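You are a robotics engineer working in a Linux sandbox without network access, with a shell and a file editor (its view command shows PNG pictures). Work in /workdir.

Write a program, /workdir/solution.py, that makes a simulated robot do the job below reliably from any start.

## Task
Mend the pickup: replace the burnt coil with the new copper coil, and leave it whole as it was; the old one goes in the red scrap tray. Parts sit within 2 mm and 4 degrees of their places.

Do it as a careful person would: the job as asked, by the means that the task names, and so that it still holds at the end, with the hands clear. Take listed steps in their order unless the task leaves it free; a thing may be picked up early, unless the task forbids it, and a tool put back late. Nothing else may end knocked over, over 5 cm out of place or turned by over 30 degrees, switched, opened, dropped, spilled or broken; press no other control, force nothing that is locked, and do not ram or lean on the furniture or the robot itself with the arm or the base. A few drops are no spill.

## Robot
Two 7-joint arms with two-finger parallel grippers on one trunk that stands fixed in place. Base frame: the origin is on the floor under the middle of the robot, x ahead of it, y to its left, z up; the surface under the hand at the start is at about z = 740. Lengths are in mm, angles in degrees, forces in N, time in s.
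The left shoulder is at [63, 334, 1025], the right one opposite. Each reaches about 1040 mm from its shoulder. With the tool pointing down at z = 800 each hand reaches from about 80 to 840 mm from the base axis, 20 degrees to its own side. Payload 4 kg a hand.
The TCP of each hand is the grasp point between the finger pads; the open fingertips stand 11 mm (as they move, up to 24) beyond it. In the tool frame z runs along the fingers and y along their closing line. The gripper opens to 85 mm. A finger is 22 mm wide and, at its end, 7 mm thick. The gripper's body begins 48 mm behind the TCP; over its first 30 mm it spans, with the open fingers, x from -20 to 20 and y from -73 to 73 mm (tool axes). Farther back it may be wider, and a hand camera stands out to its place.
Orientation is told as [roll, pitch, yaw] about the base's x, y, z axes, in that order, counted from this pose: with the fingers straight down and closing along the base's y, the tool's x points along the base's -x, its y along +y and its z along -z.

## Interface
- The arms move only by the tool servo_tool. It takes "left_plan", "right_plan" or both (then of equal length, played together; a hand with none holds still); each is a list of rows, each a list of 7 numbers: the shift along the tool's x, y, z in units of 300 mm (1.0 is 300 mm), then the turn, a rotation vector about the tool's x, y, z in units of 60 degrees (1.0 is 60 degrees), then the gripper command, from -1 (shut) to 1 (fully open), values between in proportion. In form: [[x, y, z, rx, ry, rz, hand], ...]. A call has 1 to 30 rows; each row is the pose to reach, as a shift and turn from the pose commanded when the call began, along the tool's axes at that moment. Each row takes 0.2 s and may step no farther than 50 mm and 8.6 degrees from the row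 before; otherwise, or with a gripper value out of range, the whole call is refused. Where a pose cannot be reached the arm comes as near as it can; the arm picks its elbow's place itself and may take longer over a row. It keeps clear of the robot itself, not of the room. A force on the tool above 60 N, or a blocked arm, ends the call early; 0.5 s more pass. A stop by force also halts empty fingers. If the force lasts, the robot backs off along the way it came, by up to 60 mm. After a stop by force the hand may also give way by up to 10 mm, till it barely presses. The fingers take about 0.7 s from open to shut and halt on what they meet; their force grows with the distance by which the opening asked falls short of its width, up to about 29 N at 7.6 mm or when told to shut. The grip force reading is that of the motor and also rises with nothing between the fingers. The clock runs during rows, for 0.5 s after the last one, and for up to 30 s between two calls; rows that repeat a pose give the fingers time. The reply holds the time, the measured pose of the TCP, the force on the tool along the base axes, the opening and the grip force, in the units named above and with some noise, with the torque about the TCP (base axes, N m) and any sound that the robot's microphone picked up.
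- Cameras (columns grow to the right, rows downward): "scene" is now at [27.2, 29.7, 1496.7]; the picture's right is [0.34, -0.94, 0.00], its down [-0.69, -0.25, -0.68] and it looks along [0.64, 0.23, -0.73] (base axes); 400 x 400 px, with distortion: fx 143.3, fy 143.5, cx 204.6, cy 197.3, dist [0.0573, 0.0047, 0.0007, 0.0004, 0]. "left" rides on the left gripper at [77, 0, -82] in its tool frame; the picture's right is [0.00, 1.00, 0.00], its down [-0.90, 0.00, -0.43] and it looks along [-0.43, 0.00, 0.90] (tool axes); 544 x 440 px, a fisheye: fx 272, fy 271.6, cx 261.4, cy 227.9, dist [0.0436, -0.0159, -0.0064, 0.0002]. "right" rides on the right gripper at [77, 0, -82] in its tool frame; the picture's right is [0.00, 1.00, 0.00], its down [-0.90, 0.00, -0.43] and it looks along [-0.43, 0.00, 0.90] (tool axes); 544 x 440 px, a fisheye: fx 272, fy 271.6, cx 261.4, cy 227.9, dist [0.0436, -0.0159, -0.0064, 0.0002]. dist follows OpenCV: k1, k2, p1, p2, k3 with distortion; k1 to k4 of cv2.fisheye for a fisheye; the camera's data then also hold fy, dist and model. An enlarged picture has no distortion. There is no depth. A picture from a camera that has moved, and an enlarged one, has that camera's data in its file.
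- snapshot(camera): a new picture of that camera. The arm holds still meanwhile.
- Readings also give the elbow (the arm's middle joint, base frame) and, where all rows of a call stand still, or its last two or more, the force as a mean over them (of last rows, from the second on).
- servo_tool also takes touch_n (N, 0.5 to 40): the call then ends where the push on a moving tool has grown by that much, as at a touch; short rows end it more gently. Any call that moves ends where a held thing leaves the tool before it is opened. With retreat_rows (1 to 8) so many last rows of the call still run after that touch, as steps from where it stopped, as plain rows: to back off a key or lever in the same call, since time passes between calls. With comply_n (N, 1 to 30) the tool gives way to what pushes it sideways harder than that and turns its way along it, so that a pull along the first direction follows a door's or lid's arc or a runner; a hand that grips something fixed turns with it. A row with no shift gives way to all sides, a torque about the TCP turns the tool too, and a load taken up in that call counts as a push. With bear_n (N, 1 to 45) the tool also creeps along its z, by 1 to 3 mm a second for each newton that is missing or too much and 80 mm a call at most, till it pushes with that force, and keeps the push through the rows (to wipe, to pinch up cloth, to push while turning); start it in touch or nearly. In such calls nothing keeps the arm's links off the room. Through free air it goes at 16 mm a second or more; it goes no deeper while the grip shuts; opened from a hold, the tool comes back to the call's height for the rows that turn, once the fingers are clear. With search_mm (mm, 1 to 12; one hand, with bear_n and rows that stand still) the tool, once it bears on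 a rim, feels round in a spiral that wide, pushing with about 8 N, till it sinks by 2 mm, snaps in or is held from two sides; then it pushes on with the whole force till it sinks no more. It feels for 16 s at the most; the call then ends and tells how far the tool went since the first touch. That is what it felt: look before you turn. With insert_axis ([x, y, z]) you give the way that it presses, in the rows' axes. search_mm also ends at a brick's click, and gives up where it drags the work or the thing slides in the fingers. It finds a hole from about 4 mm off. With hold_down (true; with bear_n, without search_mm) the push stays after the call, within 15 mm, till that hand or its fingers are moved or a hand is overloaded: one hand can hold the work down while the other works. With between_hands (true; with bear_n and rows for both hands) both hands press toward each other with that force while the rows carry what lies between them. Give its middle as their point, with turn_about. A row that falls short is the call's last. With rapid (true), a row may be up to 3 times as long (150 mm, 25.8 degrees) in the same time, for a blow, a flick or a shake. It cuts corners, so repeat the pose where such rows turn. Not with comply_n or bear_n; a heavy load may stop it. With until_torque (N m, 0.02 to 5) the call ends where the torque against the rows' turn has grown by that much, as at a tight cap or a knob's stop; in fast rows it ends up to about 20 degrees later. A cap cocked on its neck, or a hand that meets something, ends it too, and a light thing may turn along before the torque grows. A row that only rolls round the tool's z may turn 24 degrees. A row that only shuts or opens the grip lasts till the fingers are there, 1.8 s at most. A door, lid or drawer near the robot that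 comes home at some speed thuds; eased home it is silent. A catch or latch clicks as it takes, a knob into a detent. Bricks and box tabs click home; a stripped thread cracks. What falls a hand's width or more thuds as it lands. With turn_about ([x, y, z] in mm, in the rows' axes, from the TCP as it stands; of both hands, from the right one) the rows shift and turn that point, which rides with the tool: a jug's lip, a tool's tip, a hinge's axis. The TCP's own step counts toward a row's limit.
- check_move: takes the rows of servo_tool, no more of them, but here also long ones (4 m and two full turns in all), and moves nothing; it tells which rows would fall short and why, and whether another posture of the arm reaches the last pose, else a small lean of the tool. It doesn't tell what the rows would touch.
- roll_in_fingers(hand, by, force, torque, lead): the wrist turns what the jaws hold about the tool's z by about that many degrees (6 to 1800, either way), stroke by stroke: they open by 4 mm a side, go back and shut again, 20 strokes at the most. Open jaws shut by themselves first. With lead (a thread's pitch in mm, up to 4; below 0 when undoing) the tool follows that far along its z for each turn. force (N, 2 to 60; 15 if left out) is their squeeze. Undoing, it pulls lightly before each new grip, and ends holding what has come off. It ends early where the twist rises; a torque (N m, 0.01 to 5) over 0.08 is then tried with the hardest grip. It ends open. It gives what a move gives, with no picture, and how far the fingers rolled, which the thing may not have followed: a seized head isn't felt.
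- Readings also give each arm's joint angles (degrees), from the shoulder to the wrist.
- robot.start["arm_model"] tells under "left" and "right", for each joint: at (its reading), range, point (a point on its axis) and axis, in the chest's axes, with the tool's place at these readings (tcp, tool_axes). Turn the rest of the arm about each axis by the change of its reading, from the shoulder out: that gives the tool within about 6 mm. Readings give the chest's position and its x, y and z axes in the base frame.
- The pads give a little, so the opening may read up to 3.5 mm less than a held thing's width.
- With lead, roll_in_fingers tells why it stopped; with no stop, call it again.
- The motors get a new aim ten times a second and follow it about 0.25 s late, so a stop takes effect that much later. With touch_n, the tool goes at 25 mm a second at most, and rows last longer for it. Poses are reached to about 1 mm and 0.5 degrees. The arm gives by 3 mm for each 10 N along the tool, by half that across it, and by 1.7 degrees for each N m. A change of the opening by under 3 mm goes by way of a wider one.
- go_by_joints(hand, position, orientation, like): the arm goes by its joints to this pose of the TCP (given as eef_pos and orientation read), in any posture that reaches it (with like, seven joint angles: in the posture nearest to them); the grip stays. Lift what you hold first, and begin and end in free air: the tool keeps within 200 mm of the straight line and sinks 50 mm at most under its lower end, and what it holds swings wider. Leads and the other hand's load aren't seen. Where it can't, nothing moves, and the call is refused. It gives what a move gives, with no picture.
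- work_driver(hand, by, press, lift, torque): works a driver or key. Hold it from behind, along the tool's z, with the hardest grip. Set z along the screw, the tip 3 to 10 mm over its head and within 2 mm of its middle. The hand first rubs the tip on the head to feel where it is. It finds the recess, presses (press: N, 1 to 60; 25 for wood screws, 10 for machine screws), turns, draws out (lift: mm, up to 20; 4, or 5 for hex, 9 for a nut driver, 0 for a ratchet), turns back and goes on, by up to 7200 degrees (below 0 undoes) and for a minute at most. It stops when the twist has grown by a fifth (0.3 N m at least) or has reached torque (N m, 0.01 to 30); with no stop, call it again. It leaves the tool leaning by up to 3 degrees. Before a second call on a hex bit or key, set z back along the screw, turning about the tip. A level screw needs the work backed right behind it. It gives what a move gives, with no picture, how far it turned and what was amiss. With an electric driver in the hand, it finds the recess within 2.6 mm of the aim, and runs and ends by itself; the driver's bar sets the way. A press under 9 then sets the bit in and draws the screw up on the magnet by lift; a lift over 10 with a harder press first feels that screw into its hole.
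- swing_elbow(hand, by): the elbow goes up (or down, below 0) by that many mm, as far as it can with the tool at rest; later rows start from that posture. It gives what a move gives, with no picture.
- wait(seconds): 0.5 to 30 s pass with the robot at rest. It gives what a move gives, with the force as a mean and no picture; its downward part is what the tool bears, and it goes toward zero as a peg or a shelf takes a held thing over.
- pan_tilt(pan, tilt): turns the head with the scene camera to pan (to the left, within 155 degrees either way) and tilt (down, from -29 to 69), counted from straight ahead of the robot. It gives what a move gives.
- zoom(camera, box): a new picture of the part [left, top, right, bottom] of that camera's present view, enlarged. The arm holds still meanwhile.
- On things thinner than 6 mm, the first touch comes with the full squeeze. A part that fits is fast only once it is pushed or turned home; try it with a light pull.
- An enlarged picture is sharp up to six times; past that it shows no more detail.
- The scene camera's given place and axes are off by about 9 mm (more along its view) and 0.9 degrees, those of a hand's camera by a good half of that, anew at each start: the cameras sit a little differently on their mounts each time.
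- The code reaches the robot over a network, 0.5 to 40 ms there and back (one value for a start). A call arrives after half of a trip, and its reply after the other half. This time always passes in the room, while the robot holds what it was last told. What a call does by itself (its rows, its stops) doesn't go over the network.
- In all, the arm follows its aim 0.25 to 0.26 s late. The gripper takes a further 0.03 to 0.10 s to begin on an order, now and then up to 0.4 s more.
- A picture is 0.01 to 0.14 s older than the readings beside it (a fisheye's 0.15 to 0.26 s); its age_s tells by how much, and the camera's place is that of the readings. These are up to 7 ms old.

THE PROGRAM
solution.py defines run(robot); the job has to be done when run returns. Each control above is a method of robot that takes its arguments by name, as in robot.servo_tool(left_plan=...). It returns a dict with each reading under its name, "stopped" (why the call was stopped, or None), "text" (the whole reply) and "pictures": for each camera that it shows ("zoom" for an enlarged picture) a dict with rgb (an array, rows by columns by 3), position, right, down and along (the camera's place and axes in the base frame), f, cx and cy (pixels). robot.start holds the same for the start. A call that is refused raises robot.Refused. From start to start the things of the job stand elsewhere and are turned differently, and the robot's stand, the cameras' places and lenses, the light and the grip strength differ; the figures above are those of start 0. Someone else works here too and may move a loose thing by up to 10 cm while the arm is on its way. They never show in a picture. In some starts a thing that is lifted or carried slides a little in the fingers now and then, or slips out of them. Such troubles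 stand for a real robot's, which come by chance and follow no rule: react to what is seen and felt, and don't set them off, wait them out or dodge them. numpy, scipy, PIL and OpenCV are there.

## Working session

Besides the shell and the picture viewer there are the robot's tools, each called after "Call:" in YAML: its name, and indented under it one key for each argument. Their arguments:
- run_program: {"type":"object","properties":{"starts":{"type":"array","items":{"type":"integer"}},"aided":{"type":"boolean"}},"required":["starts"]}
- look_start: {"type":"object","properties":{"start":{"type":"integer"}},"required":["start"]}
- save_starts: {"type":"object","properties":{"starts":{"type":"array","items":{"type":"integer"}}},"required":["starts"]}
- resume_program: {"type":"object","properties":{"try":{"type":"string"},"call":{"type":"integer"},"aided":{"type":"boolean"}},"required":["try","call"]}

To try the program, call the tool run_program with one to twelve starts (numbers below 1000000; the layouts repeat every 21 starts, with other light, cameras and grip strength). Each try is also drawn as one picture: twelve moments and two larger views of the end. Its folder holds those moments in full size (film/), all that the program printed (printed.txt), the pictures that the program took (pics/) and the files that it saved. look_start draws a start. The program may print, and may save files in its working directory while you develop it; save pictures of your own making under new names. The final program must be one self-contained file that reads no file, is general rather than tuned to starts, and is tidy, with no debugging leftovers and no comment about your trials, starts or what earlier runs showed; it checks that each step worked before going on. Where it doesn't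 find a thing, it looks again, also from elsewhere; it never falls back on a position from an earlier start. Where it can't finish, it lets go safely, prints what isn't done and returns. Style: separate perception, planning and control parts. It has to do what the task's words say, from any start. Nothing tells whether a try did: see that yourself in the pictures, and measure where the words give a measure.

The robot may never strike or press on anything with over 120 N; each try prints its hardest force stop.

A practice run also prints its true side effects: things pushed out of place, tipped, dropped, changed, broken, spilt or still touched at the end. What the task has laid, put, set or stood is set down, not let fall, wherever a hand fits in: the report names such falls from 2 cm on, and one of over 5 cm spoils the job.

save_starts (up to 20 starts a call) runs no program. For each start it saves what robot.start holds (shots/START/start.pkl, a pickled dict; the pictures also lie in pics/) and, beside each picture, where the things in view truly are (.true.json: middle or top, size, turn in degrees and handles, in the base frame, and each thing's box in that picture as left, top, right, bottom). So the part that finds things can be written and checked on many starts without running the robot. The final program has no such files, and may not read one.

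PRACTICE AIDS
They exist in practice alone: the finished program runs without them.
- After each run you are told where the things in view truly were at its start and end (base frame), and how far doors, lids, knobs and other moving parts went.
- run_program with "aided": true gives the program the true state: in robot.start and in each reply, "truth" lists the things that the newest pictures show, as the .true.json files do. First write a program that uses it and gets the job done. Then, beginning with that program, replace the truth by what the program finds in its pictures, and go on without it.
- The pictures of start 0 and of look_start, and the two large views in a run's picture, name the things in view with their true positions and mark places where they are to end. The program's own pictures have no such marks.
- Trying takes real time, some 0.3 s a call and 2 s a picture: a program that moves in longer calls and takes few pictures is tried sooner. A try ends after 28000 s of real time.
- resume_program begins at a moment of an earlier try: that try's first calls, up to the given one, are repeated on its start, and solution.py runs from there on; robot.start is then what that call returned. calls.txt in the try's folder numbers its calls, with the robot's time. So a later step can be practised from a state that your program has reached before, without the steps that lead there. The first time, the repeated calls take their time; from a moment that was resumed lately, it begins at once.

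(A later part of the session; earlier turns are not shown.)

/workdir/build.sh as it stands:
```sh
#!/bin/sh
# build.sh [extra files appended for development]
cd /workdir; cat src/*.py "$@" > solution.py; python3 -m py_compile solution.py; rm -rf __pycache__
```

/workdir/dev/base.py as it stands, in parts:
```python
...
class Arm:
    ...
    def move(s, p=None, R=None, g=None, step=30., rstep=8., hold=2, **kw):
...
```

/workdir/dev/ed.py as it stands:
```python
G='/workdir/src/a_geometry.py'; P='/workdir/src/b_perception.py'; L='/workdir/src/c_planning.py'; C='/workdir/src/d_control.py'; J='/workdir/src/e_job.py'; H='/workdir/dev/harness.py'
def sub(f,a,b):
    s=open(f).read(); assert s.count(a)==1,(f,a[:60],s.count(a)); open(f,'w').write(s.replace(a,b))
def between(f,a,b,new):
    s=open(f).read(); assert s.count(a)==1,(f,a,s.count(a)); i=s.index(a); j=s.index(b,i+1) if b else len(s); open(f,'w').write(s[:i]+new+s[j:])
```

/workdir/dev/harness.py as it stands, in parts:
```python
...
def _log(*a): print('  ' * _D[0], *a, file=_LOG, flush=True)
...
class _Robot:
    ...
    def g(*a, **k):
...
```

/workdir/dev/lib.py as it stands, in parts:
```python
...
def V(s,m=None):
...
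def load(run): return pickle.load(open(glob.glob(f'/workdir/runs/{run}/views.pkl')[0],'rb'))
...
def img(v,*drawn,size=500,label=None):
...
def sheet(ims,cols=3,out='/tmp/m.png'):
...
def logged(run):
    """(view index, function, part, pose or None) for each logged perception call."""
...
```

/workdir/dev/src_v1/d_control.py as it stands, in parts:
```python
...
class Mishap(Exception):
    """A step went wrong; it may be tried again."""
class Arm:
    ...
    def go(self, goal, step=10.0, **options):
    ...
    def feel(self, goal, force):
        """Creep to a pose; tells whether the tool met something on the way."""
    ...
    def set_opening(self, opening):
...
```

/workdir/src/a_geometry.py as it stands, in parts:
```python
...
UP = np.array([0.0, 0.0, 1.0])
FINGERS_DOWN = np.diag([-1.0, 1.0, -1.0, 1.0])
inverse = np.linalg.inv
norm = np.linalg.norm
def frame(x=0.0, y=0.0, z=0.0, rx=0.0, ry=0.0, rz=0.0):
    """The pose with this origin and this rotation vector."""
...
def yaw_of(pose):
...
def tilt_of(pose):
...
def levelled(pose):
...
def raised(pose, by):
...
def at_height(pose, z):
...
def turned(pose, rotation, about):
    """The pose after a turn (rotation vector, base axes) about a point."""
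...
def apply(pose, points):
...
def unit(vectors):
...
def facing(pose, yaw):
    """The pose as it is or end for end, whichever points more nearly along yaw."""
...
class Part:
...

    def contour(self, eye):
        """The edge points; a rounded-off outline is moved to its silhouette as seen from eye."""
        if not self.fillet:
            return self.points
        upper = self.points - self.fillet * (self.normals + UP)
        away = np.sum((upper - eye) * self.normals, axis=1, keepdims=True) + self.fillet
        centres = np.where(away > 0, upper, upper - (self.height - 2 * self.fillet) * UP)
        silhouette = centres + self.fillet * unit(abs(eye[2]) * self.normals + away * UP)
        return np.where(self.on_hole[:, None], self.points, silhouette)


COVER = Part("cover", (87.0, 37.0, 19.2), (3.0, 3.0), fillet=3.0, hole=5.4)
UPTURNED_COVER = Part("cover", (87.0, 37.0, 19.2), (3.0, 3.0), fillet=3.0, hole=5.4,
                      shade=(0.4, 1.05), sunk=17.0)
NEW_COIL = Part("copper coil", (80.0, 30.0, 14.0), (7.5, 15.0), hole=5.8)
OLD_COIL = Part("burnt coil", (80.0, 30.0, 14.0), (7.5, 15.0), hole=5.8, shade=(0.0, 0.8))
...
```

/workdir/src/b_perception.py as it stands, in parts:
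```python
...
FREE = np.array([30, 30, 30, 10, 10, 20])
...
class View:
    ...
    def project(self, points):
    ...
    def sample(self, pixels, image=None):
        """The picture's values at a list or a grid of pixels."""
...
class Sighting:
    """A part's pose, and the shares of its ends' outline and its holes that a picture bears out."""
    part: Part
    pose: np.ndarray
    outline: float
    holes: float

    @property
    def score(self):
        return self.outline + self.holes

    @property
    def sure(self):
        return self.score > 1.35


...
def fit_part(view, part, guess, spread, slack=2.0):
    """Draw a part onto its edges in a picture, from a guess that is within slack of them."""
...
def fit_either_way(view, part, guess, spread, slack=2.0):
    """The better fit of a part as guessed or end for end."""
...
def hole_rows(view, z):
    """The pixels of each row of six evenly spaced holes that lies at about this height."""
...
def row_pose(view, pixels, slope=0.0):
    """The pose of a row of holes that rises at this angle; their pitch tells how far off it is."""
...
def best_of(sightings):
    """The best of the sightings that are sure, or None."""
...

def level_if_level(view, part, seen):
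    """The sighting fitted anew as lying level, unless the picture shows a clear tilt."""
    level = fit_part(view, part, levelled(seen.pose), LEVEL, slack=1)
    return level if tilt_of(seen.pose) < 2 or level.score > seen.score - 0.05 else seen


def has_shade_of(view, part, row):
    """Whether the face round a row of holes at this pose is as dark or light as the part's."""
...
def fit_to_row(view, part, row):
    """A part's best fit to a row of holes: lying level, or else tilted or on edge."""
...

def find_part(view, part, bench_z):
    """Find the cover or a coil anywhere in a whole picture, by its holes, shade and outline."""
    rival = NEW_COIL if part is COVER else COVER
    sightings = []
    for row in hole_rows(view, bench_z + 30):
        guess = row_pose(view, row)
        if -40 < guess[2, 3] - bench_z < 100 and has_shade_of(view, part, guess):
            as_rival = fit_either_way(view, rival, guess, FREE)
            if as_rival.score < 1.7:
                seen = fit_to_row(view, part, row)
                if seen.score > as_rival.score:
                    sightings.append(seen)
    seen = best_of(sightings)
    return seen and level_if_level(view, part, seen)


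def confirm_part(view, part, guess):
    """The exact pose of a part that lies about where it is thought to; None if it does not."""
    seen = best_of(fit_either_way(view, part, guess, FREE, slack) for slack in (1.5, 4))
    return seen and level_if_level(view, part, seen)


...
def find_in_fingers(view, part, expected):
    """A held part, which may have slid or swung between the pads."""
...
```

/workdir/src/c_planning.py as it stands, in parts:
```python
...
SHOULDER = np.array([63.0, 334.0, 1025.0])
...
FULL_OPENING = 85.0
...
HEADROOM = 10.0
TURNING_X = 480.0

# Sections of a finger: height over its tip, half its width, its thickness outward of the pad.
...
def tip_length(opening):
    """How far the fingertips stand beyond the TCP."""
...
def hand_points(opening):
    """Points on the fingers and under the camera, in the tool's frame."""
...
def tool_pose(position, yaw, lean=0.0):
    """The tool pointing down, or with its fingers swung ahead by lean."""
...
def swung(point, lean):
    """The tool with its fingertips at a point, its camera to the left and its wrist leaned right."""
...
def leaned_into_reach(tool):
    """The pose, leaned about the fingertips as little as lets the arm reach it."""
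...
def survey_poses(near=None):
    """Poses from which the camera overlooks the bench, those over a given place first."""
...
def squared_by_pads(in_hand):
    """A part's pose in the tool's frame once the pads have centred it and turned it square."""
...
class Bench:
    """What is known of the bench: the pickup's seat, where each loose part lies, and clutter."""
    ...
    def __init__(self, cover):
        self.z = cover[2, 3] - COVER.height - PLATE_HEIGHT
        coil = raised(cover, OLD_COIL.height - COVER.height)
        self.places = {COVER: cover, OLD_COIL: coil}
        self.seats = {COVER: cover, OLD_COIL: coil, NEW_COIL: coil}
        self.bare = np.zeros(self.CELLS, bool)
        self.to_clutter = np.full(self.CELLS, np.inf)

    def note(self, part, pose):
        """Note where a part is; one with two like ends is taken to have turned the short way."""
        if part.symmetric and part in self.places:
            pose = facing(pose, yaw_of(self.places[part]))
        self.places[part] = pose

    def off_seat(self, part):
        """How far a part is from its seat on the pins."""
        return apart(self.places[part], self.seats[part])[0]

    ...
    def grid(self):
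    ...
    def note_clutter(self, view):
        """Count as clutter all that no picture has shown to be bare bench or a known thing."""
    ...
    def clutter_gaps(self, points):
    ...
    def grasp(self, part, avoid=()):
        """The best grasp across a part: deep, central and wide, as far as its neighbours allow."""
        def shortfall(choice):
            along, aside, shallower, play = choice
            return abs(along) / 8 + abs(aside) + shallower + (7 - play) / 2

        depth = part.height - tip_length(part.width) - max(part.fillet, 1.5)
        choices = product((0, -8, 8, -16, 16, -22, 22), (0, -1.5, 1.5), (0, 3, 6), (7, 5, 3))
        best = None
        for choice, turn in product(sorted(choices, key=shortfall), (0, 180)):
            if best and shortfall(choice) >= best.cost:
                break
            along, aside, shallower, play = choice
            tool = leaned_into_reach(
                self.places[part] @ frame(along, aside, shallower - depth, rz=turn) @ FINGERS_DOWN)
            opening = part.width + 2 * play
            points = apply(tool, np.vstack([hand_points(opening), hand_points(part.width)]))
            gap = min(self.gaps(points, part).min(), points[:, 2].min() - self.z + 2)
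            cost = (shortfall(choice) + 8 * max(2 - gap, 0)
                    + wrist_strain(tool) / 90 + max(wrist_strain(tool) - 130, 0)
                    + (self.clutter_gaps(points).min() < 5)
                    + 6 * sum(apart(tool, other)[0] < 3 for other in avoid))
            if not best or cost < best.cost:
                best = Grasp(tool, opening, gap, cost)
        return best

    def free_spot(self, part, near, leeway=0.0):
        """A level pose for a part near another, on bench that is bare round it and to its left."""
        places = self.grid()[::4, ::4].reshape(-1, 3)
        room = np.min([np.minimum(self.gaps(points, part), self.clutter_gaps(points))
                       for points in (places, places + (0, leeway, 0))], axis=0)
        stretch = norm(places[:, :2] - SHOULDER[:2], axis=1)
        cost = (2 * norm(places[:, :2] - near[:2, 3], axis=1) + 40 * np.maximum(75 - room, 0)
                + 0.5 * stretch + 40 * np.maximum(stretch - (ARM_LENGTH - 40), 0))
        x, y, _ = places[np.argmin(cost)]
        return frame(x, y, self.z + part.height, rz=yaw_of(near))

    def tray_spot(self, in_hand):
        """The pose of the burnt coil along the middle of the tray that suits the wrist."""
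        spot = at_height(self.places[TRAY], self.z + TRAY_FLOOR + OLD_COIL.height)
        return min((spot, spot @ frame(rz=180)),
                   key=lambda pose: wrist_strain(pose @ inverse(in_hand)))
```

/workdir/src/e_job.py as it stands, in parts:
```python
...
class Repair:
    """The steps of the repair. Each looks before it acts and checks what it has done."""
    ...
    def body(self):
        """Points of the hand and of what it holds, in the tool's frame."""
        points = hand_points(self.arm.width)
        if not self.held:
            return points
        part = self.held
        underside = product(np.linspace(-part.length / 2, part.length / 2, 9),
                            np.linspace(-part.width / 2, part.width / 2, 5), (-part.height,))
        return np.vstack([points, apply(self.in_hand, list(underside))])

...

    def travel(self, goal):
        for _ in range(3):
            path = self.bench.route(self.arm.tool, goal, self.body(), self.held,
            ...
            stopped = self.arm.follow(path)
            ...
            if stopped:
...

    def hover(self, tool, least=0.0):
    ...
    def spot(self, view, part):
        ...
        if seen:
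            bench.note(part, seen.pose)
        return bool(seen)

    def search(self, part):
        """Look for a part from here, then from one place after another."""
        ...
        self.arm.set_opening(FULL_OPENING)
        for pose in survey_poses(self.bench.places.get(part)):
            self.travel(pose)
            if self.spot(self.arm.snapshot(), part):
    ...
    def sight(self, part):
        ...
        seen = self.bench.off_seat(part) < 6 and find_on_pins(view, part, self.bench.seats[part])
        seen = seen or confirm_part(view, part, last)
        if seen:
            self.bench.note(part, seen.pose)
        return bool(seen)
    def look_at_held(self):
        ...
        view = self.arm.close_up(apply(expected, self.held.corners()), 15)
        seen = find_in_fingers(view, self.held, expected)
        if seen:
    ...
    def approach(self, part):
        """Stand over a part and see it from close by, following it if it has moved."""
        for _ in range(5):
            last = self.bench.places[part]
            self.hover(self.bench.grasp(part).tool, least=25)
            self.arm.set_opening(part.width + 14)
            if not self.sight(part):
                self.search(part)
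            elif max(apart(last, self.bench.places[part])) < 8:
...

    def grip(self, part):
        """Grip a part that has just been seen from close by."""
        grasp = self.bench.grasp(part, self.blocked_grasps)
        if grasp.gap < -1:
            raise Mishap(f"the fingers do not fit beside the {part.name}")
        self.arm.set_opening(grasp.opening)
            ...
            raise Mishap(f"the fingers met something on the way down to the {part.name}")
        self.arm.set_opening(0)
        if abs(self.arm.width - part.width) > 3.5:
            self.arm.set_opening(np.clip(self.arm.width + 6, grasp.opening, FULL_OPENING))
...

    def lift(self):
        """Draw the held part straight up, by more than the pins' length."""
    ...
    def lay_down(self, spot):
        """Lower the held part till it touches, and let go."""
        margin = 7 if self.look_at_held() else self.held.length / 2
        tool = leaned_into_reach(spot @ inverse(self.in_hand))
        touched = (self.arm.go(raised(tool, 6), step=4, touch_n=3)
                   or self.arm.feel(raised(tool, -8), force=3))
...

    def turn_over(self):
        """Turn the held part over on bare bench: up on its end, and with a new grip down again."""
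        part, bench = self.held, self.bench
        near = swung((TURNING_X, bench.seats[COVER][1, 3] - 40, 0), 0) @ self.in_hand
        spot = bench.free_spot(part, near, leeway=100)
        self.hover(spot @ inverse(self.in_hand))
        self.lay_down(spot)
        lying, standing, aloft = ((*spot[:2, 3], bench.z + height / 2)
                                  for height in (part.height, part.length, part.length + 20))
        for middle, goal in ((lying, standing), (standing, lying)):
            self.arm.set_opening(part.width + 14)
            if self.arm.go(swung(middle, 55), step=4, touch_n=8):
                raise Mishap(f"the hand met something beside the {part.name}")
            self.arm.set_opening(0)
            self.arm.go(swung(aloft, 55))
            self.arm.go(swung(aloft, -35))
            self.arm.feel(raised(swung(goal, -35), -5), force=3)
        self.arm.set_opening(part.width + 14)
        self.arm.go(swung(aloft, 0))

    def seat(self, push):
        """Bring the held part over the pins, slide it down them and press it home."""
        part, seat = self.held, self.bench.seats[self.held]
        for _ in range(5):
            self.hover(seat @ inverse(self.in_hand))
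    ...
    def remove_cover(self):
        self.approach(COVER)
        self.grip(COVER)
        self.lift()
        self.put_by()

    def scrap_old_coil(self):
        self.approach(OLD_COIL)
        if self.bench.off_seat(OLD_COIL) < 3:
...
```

```bash
cd /workdir && cat > /tmp/e.py <<'EOF'
exec(open('/workdir/dev/ed.py').read())
sub(G,'shade=(0.4, 1.05)','shade=(0.4, 1.0)')
sub(G,'''    def contour(self, eye):''','''    def layer(self, depth):
        """Points spread over the block's level section at this depth."""
        return np.array(list(product(np.linspace(-self.length / 2, self.length / 2, 9),
                                     np.linspace(-self.width / 2, self.width / 2, 5), (-depth,))))

    def contour(self, eye):''')
between(P,'def find_part(','def confirm_part(','''def find_part(view, part, bench_z):
    """Find the cover or a coil anywhere in a whole picture, by its holes, shade and outline."""
    sought = (COVER, UPTURNED_COVER) if part is COVER else (part,)
    sightings = []
    for row in hole_rows(view, bench_z + 30):
        guess = row_pose(view, row)
        alike = [look for look in (COVER, UPTURNED_COVER, NEW_COIL, OLD_COIL)
                 if -40 < guess[2, 3] - bench_z < 100 and has_shade_of(view, look, guess)]
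        as_other = max((fit_either_way(view, look, raised(guess, look.sunk), FREE).score
                        for look in alike if look not in sought), default=0)
        if as_other < 1.7:
            fits = [fit_to_row(view, look, row) for look in alike if look in sought]
            sightings += [seen for seen in fits if seen.score > as_other]
    seen = best_of(sightings)
    return seen and level_if_level(view, seen)


''')
sub(P,'def level_if_level(view, part, seen):','def level_if_level(view, seen):')
sub(P,'level = fit_part(view, part, levelled(seen.pose)','level = fit_part(view, seen.look, levelled(seen.pose)')
sub(P,'''for slack in (1.5, 4))
    return seen and level_if_level(view, part, seen)''','''for slack in (1.5, 4))
    return seen and level_if_level(view, seen)''')
sub(P,'''    part: Part
    pose''','''    look: Part
    pose''')
sub(L,'''        self.bare = np.zeros''','''        self.looks = {part: part for part in self.seats}
        self.bare = np.zeros''')
between(L,'    def note(self, part, pose):','    def off_seat','''    def note(self, part, seen):
        """Note a sighting; a part with two like ends is taken to have turned the short way."""
        pose = seen.pose
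        if part.symmetric and part in self.places:
            pose = facing(pose, yaw_of(self.places[part]))
        self.places[part], self.looks[part] = pose, seen.look

    def middle(self, part):
        return apply(self.places[part], (0, 0, -part.height / 2))

''')
sub(L,'''        depth = part.height - tip_length''','''        place = self.places[part]
        excess = max(tilt_of(place) - MOST_LEAN, 0)
        place = turned(place, excess * unit(np.cross(place[:3, 2], UP)), self.middle(part))
        depth = part.height - tip_length''')
sub(L,'''            tool = leaned_into_reach(
                self.places[part] @ frame(along, aside, shallower - depth, rz=turn) @ FINGERS_DOWN)''','''            tool = leaned_into_reach(
                place @ frame(along, aside, shallower - depth, rz=turn) @ FINGERS_DOWN)''')
sub(L,'TURNING_X = 480.0\n','MOST_LEAN = 25.0\nEASY_REACH = 420.0\n')
sub(L,'''    def free_spot(''','''    def drag(self, part):
        """The pose of the shut fingers on a part, and the shift that draws it into the open."""
        def cost(shift):
            gaps = [np.minimum(self.gaps(points, part), self.clutter_gaps(points))
                    for points in np.linspace(body, body + shift, 8)]
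            scrape = max(min(gaps[0].min(), 2) - np.min(gaps), 0)
            topples = abs(unit(shift) @ place[:3, 2])
            return norm(shift) / 40 + 2 * scrape - np.minimum(gaps[-1], 20).mean() - 10 * topples

        place = self.places[part]
        body = apply(place, part.layer(part.height / 2))
        shifts = [apply(frame(rz=yaw_of(place) + angle), (length, 0, 0))
                  for angle, length in product(range(0, 360, 30), (25, 50, 80))]
        tools = [tool_pose((*self.middle(part)[:2], self.z + tip_length(0)), yaw_of(place) + turn)
                 for turn in (0, 180)]
        return leaned_into_reach(min(tools, key=wrist_strain)), min(shifts, key=cost)

    def side_views(self, part):
        """Low poses, clear of the clutter, that show a part's last place from its four sides."""
        x, y, _ = self.middle(part)
        stances = ((-50, 110, 180), (30, 0, 180), (-50, -110, 180), (-110, -50, 90))
        poses = [leaned_into_reach(tool_pose((x + ahead, y + left, self.z + 100), yaw))
                 for ahead, left, yaw in stances]
        return [pose for pose in poses
                if self.clutter_gaps(apply(pose, hand_points(FULL_OPENING))).min() > 0]

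    def free_spot(''')
sub(L,'''    def tray_spot(''','''    def turning_spot(self, part, in_hand):
        """A pose for a held part within easy reach, with room for the hand to swing round it."""
        near = swung((SHOULDER[0] + EASY_REACH, self.seats[COVER][1, 3] - 40, self.z), 0)
        return self.free_spot(part, near @ in_hand, leeway=100)

    def tray_spot(''')
between(J,'        part = self.held\n        underside','    def travel(','''        return np.vstack([points, apply(self.in_hand, self.held.layer(self.held.height))])

    def check_hold(self):
        """Keep track of the held part; if it has left the fingers, it fell along the last move."""
        part, places = self.held, self.bench.places
        if part:
            last, places[part] = places[part], self.arm.tool @ self.in_hand
            if abs(self.arm.width - part.width) > 6:
                self.held = None
                places[part] = frame(*(last + places[part])[:3, 3] / 2, rz=yaw_of(places[part]))
                raise Mishap(f"the {part.name} slipped from the fingers")

''')
sub(J,'            bench.note(part, seen.pose)\n        return bool(seen)\n\n    def search','            bench.note(part, seen)\n        return bool(seen)\n\n    def search')
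sub(J,'''        for pose in survey_poses(self.bench.places.get(part)):
''','''        last = self.bench.places.get(part)
        for pose in survey_poses(last) + ([] if last is None else self.bench.side_views(part)):
''')
sub(J,'''confirm_part(view, part, last)
        if seen:
            self.bench.note(part, seen.pose)''','''confirm_part(view, self.bench.looks[part], last)
        if seen:
            self.bench.note(part, seen)''')
sub(J,'find_in_fingers(view, self.held, expected)','find_in_fingers(view, self.bench.looks[self.held], expected)')
sub(J,'''        for _ in range(5):
            last = self.bench.places[part]
''','''        for _ in range(5):
            if tilt_of(self.bench.places[part]) > 45:
                self.drag_clear(part)
                continue
            last = self.bench.places[part]
''')
sub(J,'''    def grip(self, part):''','''    def drag_clear(self, part):
        """Draw a part that is hemmed in or stands on edge into the open, under the fingertips."""
        tool, shift = self.bench.drag(part)
        self.hover(tool)
        self.arm.set_opening(0)
        if self.arm.feel(tool, force=4):
            pressing = raised(self.arm.tool, -2)
            self.arm.go(pressing)
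            self.arm.go(frame(*shift) @ pressing, step=4, touch_n=20)
        self.bench.places[part] = frame(*shift) @ self.bench.places[part]
        self.hover(self.arm.tool, least=40)
        self.arm.set_opening(part.width + 14)
        self.search(part)

    def grip(self, part):''')
sub(J,'''        if grasp.gap < -1:
''','''        if grasp.gap < 0 or len(self.blocked_grasps) >= 2:
            self.blocked_grasps = []
            self.drag_clear(part)
''')
between(J,'''        self.arm.set_opening(0)
        if abs(self.arm.width - part.width) > 3.5:''','    def lift(','''        self.shut_on(part)
        self.blocked_grasps = []

    def shut_on(self, part):
        self.arm.set_opening(0)
        if abs(self.arm.width - part.width) > 3.5:
            self.arm.set_opening(np.clip(self.arm.width + 6, part.width + 6, FULL_OPENING))
            self.blocked_grasps.append(self.arm.tool)
            raise Mishap(f"the fingers missed the {part.name}")
        self.held = part
        self.in_hand = squared_by_pads(inverse(self.arm.tool) @ self.bench.places[part])

''')
between(J,'    def turn_over(','    def seat(','''    def turn_over(self):
        """Turn the held part over on bare bench: up on its end, and with a new grip down again."""
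        part = self.held
        spot = self.bench.turning_spot(part, self.in_hand)
        self.hover(spot @ inverse(self.in_hand))
        self.lay_down(spot)
        lying, standing, aloft = ((*spot[:2, 3], self.bench.z + height / 2)
                                  for height in (part.height, part.length, part.length + 20))
        self.arm.set_opening(part.width + 14)
        for middle, goal in ((lying, standing), (standing, lying)):
            if self.arm.go(swung(middle, 55), step=4, touch_n=8):
                raise Mishap(f"the hand met something beside the {part.name}")
            self.shut_on(part)
            self.arm.go(swung(aloft, 55))
            self.arm.go(swung(aloft, -35))
            self.check_hold()
            self.arm.feel(raised(swung(goal, -35), -5), force=3)
            self.check_hold()
            self.arm.set_opening(part.width + 14)
            self.held = None
        self.bench.places[part], self.bench.looks[part] = spot @ frame(rz=180), part
        self.arm.go(swung(aloft, 0))

''')
sub(J,'''        self.approach(COVER)
        if not (self.bench.is_home''','''        self.approach(COVER)
        if self.bench.looks[COVER] is UPTURNED_COVER:
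            self.grip(COVER)
            self.lift()
            self.turn_over()
            raise Mishap("the cover lay upside down and had to be turned over")
        if not (self.bench.is_home''')
EOF
python3 /tmp/e.py && cat > dev/stage3.py <<'EOF'

# ---- practice scenes: a part is let go at an awkward place beside the jig, then the job goes on ----
import os as _os
_PLAN = {}
_lift = Repair.lift
def _staged_lift(r):
    _lift(r)
    part = r.held
    if not _PLAN:
        _PLAN['rng'] = np.random.default_rng(int(r.arm.lens['rgb'].sum()) + SEED); _PLAN.update({p: 1 for p in WHICH})
    if _PLAN.get(part):
        _PLAN[part] -= 1; g = _PLAN['rng']
        y = g.uniform(3, 42) * g.choice((-1, 1))
        goal = facing(r.bench.seats[part], yaw_of(r.bench.places[part])) @ frame(g.uniform(-1, 1) * abs(y), y, rz=g.uniform(-1, 1) * abs(y) * .6)
        r.travel(leaned_into_reach(at_height(goal, r.bench.z + 57.5 + part.height) @ inverse(r.in_hand)))
        _log('STAGED', part.name, 'y %.0f' % y)
        r.arm.set_opening(part.width + 16); r.arm.go(raised(r.arm.tool, 15)); r.arm.set_opening(0); r.check_hold()
Repair.lift = _staged_lift
def print(*a):
    _log('PRINT', *a)
    if not a[0].startswith('Trouble'): __builtins__['print'](*a) if isinstance(__builtins__, dict) else __builtins__.print(*a)
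SEED, WHICH = 0, (COVER, OLD_COIL, NEW_COIL)
EOF
cat > dev/st.py <<'EOF'
import sys,glob,re
for f in sorted(glob.glob(f'/workdir/runs/{sys.argv[1]}/log.txt')):
    L=open(f).read().split('\n'); out=[]; T={}
    for i,l in enumerate(L):
        m=re.search(r'truth (.*?) (\[.*)',l)
        if m: T[m[1].replace('pickup ','')]=m[2].replace('.0','')
        m=re.search(r'STAGED (.*) y (.*)',l)
        if m: out.append(f'\n  {m[1]} y{m[2]}'); cur=m[1]
        m=re.search(r'PRINT Trouble: the (.*)\.',l)
        if m: out.append('-> '+T.get(m[1].split(' slipped')[0],'') if 'slipped' in m[1] else re.sub(r'\b(the|burnt|copper|coil|cover|fingers|on|is|to|be) ?','',m[1])[:22]+';')
        if '> drag_clear' in l: out.append('DRAG')
        if 'Traceback' in l: out.append('CRASH')
        if 'PRINT Not' in l: out.append('FAILED')
    print(f.split('/')[-2],*out)
EOF
./build.sh dev/harness.py dev/stage3.py
```

```text
(no output)
```

Call:
run_program:
  starts: [2,3]
  aided: true

```text
start 2: the program crashed; ended at 0 s after 0 calls; force stops 0; side effects: none; picture: runs/019_start2/film.png
truly, at the start (base frame, mm): copper coil middle [767.0, 144.0, 747.0], turned -165.0 degrees; pickup cover middle [705.0, 250.0, 780.0], turned -90.0 degrees; scrap top [765.0, 400.0, 744.0], turned -90.0 degrees; steel rule middle [520.0, 640.0, 940.0], turned 8.0 degrees; beaker of water middle [360.0, 670.0, 995.0], turned 0.0 degrees; masking tape middle [580.0, 730.0, 952.0], turned 0.0 degrees; tremolo spring middle [478.0, 755.0, 944.0], turned 75.0 degrees; tremolo spring middle [460.0, 770.0, 944.0], turned 60.0 degrees; glass cleaning dish middle [370.0, 780.0, 958.0], turned 0.0 degrees; brass thumb nut middle [610.0, -32.0, 745.0], turned -90.0 degrees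; brass thumb nut middle [610.0, 11.0, 745.0], turned -90.0 degrees; brass thumb nut middle [610.0, -75.0, 745.0], turned -90.0 degrees; spare potentiometer middle [562.0, 840.0, 955.0], turned 0.0 degrees; brass thumb nut middle [610.0, 54.0, 745.0], turned -90.0 degrees; red scrap tray middle [765.0, 400.0, 751.0], turned -90.0 degrees; sanding block middle [480.0, 860.0, 955.0], turned 30.0 degrees
truly, at the end (base frame, mm): copper coil middle [767.0, 144.0, 747.0], turned -165.0 degrees; pickup cover middle [705.0, 250.0, 780.0], turned -90.0 degrees; scrap top [765.0, 400.0, 744.0], turned -90.0 degrees; steel rule middle [520.0, 640.0, 940.0], turned 8.0 degrees; beaker of water middle [360.0, 670.0, 995.0], turned 0.0 degrees; masking tape middle [580.0, 730.0, 952.0], turned 0.0 degrees; tremolo spring middle [478.0, 755.0, 944.0], turned 75.0 degrees; tremolo spring middle [460.0, 770.0, 944.0], turned 60.0 degrees; glass cleaning dish middle [370.0, 780.0, 958.0], turned 0.0 degrees; brass thumb nut middle [610.0, -32.0, 745.0], turned -90.0 degrees; brass thumb nut middle [610.0, 11.0, 745.0], turned -90.0 degrees; brass thumb nut middle [610.0, -75.0, 745.0], turned -90.0 degrees; spare potentiometer middle [562.0, 840.0, 955.0], turned 0.0 degrees; brass thumb nut middle [610.0, 54.0, 745.0], turned -90.0 degrees; red scrap tray middle [765.0, 400.0, 751.0], turned -90.0 degrees; sanding block middle [480.0, 860.0, 955.0], turned 30.0 degrees
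Traceback (most recent call last):
  File "solution.py", line 1402, in run
    try: _run(_Robot(robot))
         ~~~~^^^^^^^^^^^^^^^
  File "solution.py", line 1330, in run
    while steps and repair.persist(steps[0][0]):
                    ~~~~~~~~~~~~~~^^^^^^^^^^^^^
  File "solution.py", line 1381, in g
    if not leaf: _log('>', name, *[_s(x) for x in a if isinstance(x, (Part, np.ndarray))])
                 ~~~~^^^^^^^^^^^^^^^^^^^^^^^^^^^^^^^^^^^^^^^^^^^^^^^^^^^^^^^^^^^^^^^^^^^^^
  File "solution.py", line 1342, in _log
    def _log(*a): print('  ' * _D[0], *a, file=_LOG, flush=True)
                  ~~~~~^^^^^^^^^^^^^^^^^^^^^^^^^^^^^^^^^^^^^^^^^
TypeError: print() got an unexpected keyword argument 'file'

During handling of the above exception, another exception occurred:

Traceback (most recent call last):
  File "solution.py", line 1403, in run
    except Exception as e: _log(_tb.format_exc()); print('CRASH', repr(e))
                           ~~~~^^^^^^^^^^^^^^^^^^
  File "solution.py", line 1342, in _log
    def _log(*a): print('  ' * _D[0], *a, file=_LOG, flush=True)
                  ~~~~~^^^^^^^^^^^^^^^^^^^^^^^^^^^^^^^^^^^^^^^^^
TypeError: print() got an unexpected keyword argument 'file'

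During handling of the above exception, another exception occurred:

Traceback (most recent call last):
  File "solution.py", line 1404, in run
    finally: _pk.dump(_VIEWS, open('views.pkl', 'wb')); _log('cpu', _tm.process_time() - t)
                                                        ~~~~^^^^^^^^^^^^^^^^^^^^^^^^^^^^^^^
  File "solution.py", line 1342, in _log
    def _log(*a): print('  ' * _D[0], *a, file=_LOG, flush=True)
                  ~~~~~^^^^^^^^^^^^^^^^^^^^^^^^^^^^^^^^^^^^^^^^^
TypeError: print() got an unexpected keyword argument 'file'

start 3: the program crashed; ended at 0 s after 0 calls; force stops 0; side effects: none; picture: runs/019_start3/film.png
truly, at the start (base frame, mm): copper coil middle [778.0, 337.0, 747.0], turned 49.0 degrees; pickup cover middle [705.0, 250.0, 780.0], turned -90.0 degrees; scrap top [632.0, 207.0, 744.0], turned -74.0 degrees; steel rule middle [520.0, 640.0, 940.0], turned 8.0 degrees; beaker of water middle [360.0, 670.0, 995.0], turned 0.0 degrees; masking tape middle [580.0, 730.0, 952.0], turned 0.0 degrees; red scrap tray middle [632.0, 207.0, 751.0], turned -74.0 degrees; brass thumb nut middle [610.0, 11.0, 745.0], turned -90.0 degrees; open-ended spanner middle [215.0, 621.0, 941.0], turned 5.0 degrees; brass thumb nut middle [610.0, -32.0, 745.0], turned -90.0 degrees; brass thumb nut middle [610.0, 54.0, 745.0], turned -90.0 degrees; tremolo spring middle [478.0, 755.0, 944.0], turned 75.0 degrees; brass thumb nut middle [610.0, -75.0, 745.0], turned -90.0 degrees; tremolo spring middle [460.0, 770.0, 944.0], turned 60.0 degrees; glass cleaning dish middle [370.0, 780.0, 958.0], turned 0.0 degrees; spacer middle [675.0, 11.0, 745.0], turned -90.0 degrees
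truly, at the end (base frame, mm): copper coil middle [778.0, 337.0, 747.0], turned 49.0 degrees; pickup cover middle [705.0, 250.0, 780.0], turned -90.0 degrees; scrap top [632.0, 207.0, 744.0], turned -74.0 degrees; steel rule middle [520.0, 640.0, 940.0], turned 8.0 degrees; beaker of water middle [360.0, 670.0, 995.0], turned 0.0 degrees; masking tape middle [580.0, 730.0, 952.0], turned 0.0 degrees; red scrap tray middle [632.0, 207.0, 751.0], turned -74.0 degrees; brass thumb nut middle [610.0, 11.0, 745.0], turned -90.0 degrees; open-ended spanner middle [215.0, 621.0, 941.0], turned 5.0 degrees; brass thumb nut middle [610.0, -32.0, 745.0], turned -90.0 degrees; brass thumb nut middle [610.0, 54.0, 745.0], turned -90.0 degrees; tremolo spring middle [478.0, 755.0, 944.0], turned 75.0 degrees; brass thumb nut middle [610.0, -75.0, 745.0], turned -90.0 degrees; tremolo spring middle [460.0, 770.0, 944.0], turned 60.0 degrees; glass cleaning dish middle [370.0, 780.0, 958.0], turned 0.0 degrees; spacer middle [675.0, 11.0, 745.0], turned -90.0 degrees
Traceback (most recent call last):
  File "solution.py", line 1402, in run
    try: _run(_Robot(robot))
         ~~~~^^^^^^^^^^^^^^^
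  File "solution.py", line 1330, in run
    while steps and repair.persist(steps[0][0]):
                    ~~~~~~~~~~~~~~^^^^^^^^^^^^^
  File "solution.py", line 1381, in g
    if not leaf: _log('>', name, *[_s(x) for x in a if isinstance(x, (Part, np.ndarray))])
                 ~~~~^^^^^^^^^^^^^^^^^^^^^^^^^^^^^^^^^^^^^^^^^^^^^^^^^^^^^^^^^^^^^^^^^^^^^
  File "solution.py", line 1342, in _log
    def _log(*a): print('  ' * _D[0], *a, file=_LOG, flush=True)
                  ~~~~~^^^^^^^^^^^^^^^^^^^^^^^^^^^^^^^^^^^^^^^^^
TypeError: print() got an unexpected keyword argument 'file'

During handling of the above exception, another exception occurred:

Traceback (most recent call last):
  File "solution.py", line 1403, in run
    except Exception as e: _log(_tb.format_exc()); print('CRASH', repr(e))
                           ~~~~^^^^^^^^^^^^^^^^^^
  File "solution.py", line 1342, in _log
    def _log(*a): print('  ' * _D[0], *a, file=_LOG, flush=True)
                  ~~~~~^^^^^^^^^^^^^^^^^^^^^^^^^^^^^^^^^^^^^^^^^
TypeError: print() got an unexpected keyword argument 'file'

During handling of the above exception, another exception occurred:

Traceback (most recent call last):
  File "solution.py", line 1404, in run
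    finally: _pk.dump(_VIEWS, open('views.pkl', 'wb')); _log('cpu', _tm.process_time() - t)
                                                        ~~~~^^^^^^^^^^^^^^^^^^^^^^^^^^^^^^^
  File "solution.py", line 1342, in _log
    def _log(*a): print('  ' * _D[0], *a, file=_LOG, flush=True)
                  ~~~~~^^^^^^^^^^^^^^^^^^^^^^^^^^^^^^^^^^^^^^^^^
TypeError: print() got an unexpected keyword argument 'file'
```

```bash
cd /workdir && python3 dev/st.py '019*'
```

```text
019_start2
019_start3
```

```bash
cd /workdir && python3 - <<'EOF'
exec(open('/workdir/dev/ed.py').read())
sub(H,"def _log(*a): print(","_print = print\ndef _log(*a): _print(")
between('/workdir/dev/stage3.py',"    if not a[0].startswith('Trouble')","SEED, WHICH =","    if not a[0].startswith('Trouble'): _print(*a)\n")
EOF
./build.sh dev/harness.py dev/stage3.py
```

```text
(no output)
```

Call:
run_program:
  starts: [2]
  aided: true

```text
start 2: the program ran to its end; ended at 303 s after 153 calls; force stops 8, the hardest at 68 N; side effects: none; picture: runs/020_start2/film.png
truly, at the start (base frame, mm): copper coil middle [767.0, 144.0, 747.0], turned -165.0 degrees; pickup cover middle [705.0, 250.0, 780.0], turned -90.0 degrees; scrap top [765.0, 400.0, 744.0], turned -90.0 degrees; steel rule middle [520.0, 640.0, 940.0], turned 8.0 degrees; beaker of water middle [360.0, 670.0, 995.0], turned 0.0 degrees; masking tape middle [580.0, 730.0, 952.0], turned 0.0 degrees; tremolo spring middle [478.0, 755.0, 944.0], turned 75.0 degrees; tremolo spring middle [460.0, 770.0, 944.0], turned 60.0 degrees; glass cleaning dish middle [370.0, 780.0, 958.0], turned 0.0 degrees; brass thumb nut middle [610.0, -32.0, 745.0], turned -90.0 degrees; brass thumb nut middle [610.0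, 11.0, 745.0], turned -90.0 degrees; brass thumb nut middle [610.0, -75.0, 745.0], turned -90.0 degrees; spare potentiometer middle [562.0, 840.0, 955.0], turned 0.0 degrees; brass thumb nut middle [610.0, 54.0, 745.0], turned -90.0 degrees; red scrap tray middle [765.0, 400.0, 751.0], turned -90.0 degrees; sanding block middle [480.0, 860.0, 955.0], turned 30.0 degrees
truly, at the end (base frame, mm): copper coil middle [658.0, 235.0, 755.0], turned -108.0 degrees; pickup cover middle [603.0, 235.0, 749.0], turned -93.0 degrees; burnt coil middle [765.0, 398.0, 751.0], turned 90.0 degrees; scrap top [765.0, 400.0, 744.0], turned -90.0 degrees; red scrap tray middle [765.0, 400.0, 751.0], turned -90.0 degrees; brass thumb nut middle [610.0, 54.0, 745.0], turned -90.0 degrees; steel rule middle [520.0, 640.0, 940.0], turned 8.0 degrees; spacer middle [675.0, 54.0, 745.0], turned -90.0 degrees; brass thumb nut middle [610.0, 11.0, 745.0], turned -90.0 degrees; spacer middle [675.0, 11.0, 745.0], turned -90.0 degrees; brass thumb nut middle [610.0, -32.0, 745.0], turned -90.0 degrees; pickup leaflet middle [991.0, 297.0, 873.0], turned -90.0 degrees; spacer middle [675.0, -32.0, 745.0], turned -90.0 degrees; pedal base middle [640.0, -200.0, 768.0], turned -90.0 degrees; pedal shell middle [785.0, -14.0, 760.0], turned -93.0 degrees; masking tape middle [580.0, 730.0, 952.0], turned 0.0 degrees
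Not done: fitting the copper coil, snapping the cover back on.
```

```bash
cd /workdir && python3 dev/st.py '020*'
```

```text
020_start2 
  cover y19 -> [788, 229, 749] -94 180 
  burnt coil y-23 -> [654, 235, 747] -96 180 
  copper coil y-25 -> [658, 235, 755] -108 90 DRAG DRAG arm was stopped its wa; DRAG arm was stopped its wa; DRAG arm was stopped its wa; DRAG arm was stopped its wa; DRAG arm was stopped its wa; DRAG arm was stopped its wa; DRAG arm was stopped its wa; DRAG arm was stopped its wa; DRAG arm was stopped its wa; FAILED
```

```bash
cd /workdir && awk '/STAGED copper/{f=1} f' runs/020_start2/log.txt | grep -v "in hand" | sed 's/^ *//' | cut -c1-210 | sed -n 14,62p
```

```text
#109 servo 5  t 198.4 [679.9, 230.5, 854.7] [0.2, -0.1, -103.2] F [-0.3, -0.9, -0.2] w 44.7
#110 zoom view 30
< confirm_part copper coil None 0.1s
> search copper coil
#111 snapshot view 31
< find_part copper coil None 2.8s
#112 servo 4  t 202.7 [680.0, 230.7, 884.6] [0.2, -0.1, -103.2] F [0.2, 0.0, 0.2] w 44.7
#113 servo 5  t 204.6 [679.9, 230.7, 884.6] [0.2, -0.1, -103.2] F [0.1, 0.8, -0.2] w 85.3
#114 servo 14  t 207.9 [630.3, 231.7, 980.1] [0.1, 14.8, 180.0] F [0.2, 0.0, -0.7] w 85.3
#115 snapshot view 32
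< find_part copper coil None 0.3s
#116 servo 12  t 211.2 [670.7, 260.0, 979.7] [-14.0, 5.1, 109.4] F [-1.0, -0.3, -0.1] w 85.3
#117 snapshot view 33
< find_part copper coil [897.5 277.3 715.8 | -57.3 -0.2 -89.2] o0.99 h0.50 2.5s
> drag_clear copper coil
#118 servo 15  t 217.3 [885.8, 278.7, 801.4] [-20.4, 1.5, 90.5] F [-2.1, -1.4, 2.2] w 85.6
#119 servo 5  t 219.6 [885.3, 278.9, 800.3] [-20.1, 1.5, 90.4] F [0.4, -0.2, 0.6] w 0.0
#120 servo 20 {'touch_n': 4} t 224.2 [884.9, 277.5, 770.4] [-19.6, 1.6, 90.5] F [0.9, 0.2, 0.3] w 0.0
#121 servo 8 {'touch_n': 4} t 225.7 [884.8, 278.6, 769.1] [-19.6, 1.6, 90.5] F [-0.8, 0.1, 0.9] w 0.0 TOUCH
#122 servo 3  t 226.8 [884.9, 278.6, 769.0] [-19.8, 1.6, 90.5] F [-2.5, 0.6, 2.8] w 0.0
#123 servo 20 {'touch_n': 20} t 231.4 [808.7, 277.5, 765.5] [-19.5, 1.5, 91.0] F [-0.5, -0.4, 0.1] w 0.0
#124 servo 3 {'touch_n': 20} t 232.5 [805.0, 277.1, 767.6] [-19.6, 1.6, 90.5] F [-0.2, -0.3, 1.1] w 0.0
#125 servo 4  t 233.8 [804.2, 275.9, 807.3] [-19.5, 1.6, 90.5] F [-0.5, -0.6, 0.2] w 0.0
#126 servo 5  t 235.7 [804.2, 275.9, 807.3] [-19.5, 1.6, 90.5] F [0.5, -0.8, -0.5] w 43.5
> search copper coil
#127 snapshot view 34
< find_part copper coil None 4.9s
< find_on_pins copper coil None 0.2s
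#128 servo 4  t 242.1 [805.2, 276.0, 836.6] [-19.5, 1.6, 90.5] F [0.3, -0.4, -0.3] w 43.5
#129 servo 5  t 244.1 [805.0, 276.1, 836.4] [-19.5, 1.6, 90.5] F [-0.4, -1.2, 0.0] w 85.0
#130 servo 15  t 247.6 [767.5, 276.8, 980.7] [0.3, 14.9, 179.7] F [0.5, -0.2, 0.9] w 85.0
#131 snapshot view 35
< find_part copper coil None 0.6s
#132 servo 12  t 251.2 [806.9, 306.0, 980.4] [-14.2, 5.1, 109.6] F [0.1, -0.1, 0.4] w 85.0
#133 snapshot view 36
< find_part copper coil [992.9 360.0 827.1 | 52.6 -0.3 90.5] o1.00 h0.48 18.9s
> drag_clear copper coil
#134 servo 20  t 274.8 [949.8, 340.0, 870.3] [33.3, 15.9, -112.5] F [-12.3, -8.2, 14.2] w 85.7
#135 servo 7  t 276.1 [969.8, 341.3, 874.3] [40.8, 7.6, -97.7] F [-13.6, -0.1, 4.3] w 82.7 stops so far: 1, the hardest at 60 N stopped in row 4 (left hand): the force on the tool passed its limit at 60 N (the 
MISHAP the arm was stopped on its way
PRINT Trouble: the arm was stopped on its way.
> recover
#136 servo 3  t 277.2 [970.3, 341.5, 876.6] [40.5, 7.3, -97.6] F [-10.4, -0.2, 2.4] w 83.2 stops so far: 1, the hardest at 60 N
> fit_new_coil
> approach copper coil
> drag_clear copper coil
#137 servo 6  t 278.7 [972.7, 343.4, 877.5] [41.0, 2.3, -91.8] F [-13.6, -0.1, 3.9] w 82.8 stops so far: 2, the hardest at 68 N stopped in row 5 (left hand): the force on the tool passed its limit at 68 N (the 
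MISHAP the arm was stopped on its way
PRINT Trouble: the arm was stopped on its way.
```

```bash
cd /workdir && cat > /tmp/t.py <<'EOF'
exec(open('/workdir/dev/lib.py').read())
r='020_start2'; S=load(r); Lg=logged(r)
ims=[img(V(S[vi]),(part,pose),size=640,label=vi)[:520] for vi,f,part,pose in Lg if vi in(33,36) and pose is not None]
b=Bench(frame(705,250,789,rz=-90))
for vi,f,part,pose in Lg:
    if vi==7 and pose is not None: b.places[part]=pose
v=V(S[7]); b.note_clutter(v)
top=v.sample(v.project(b.grid())).clip(0,255).astype(np.uint8)[...,::-1].copy(); top[b.to_clutter==0,0]=255
top=cv2.resize(top[::-1,::-1],(640,520))
sheet(ims+[img(v,size=640)[:520],top],2)
EOF
python3 /tmp/t.py
```

```text
(no output)
```

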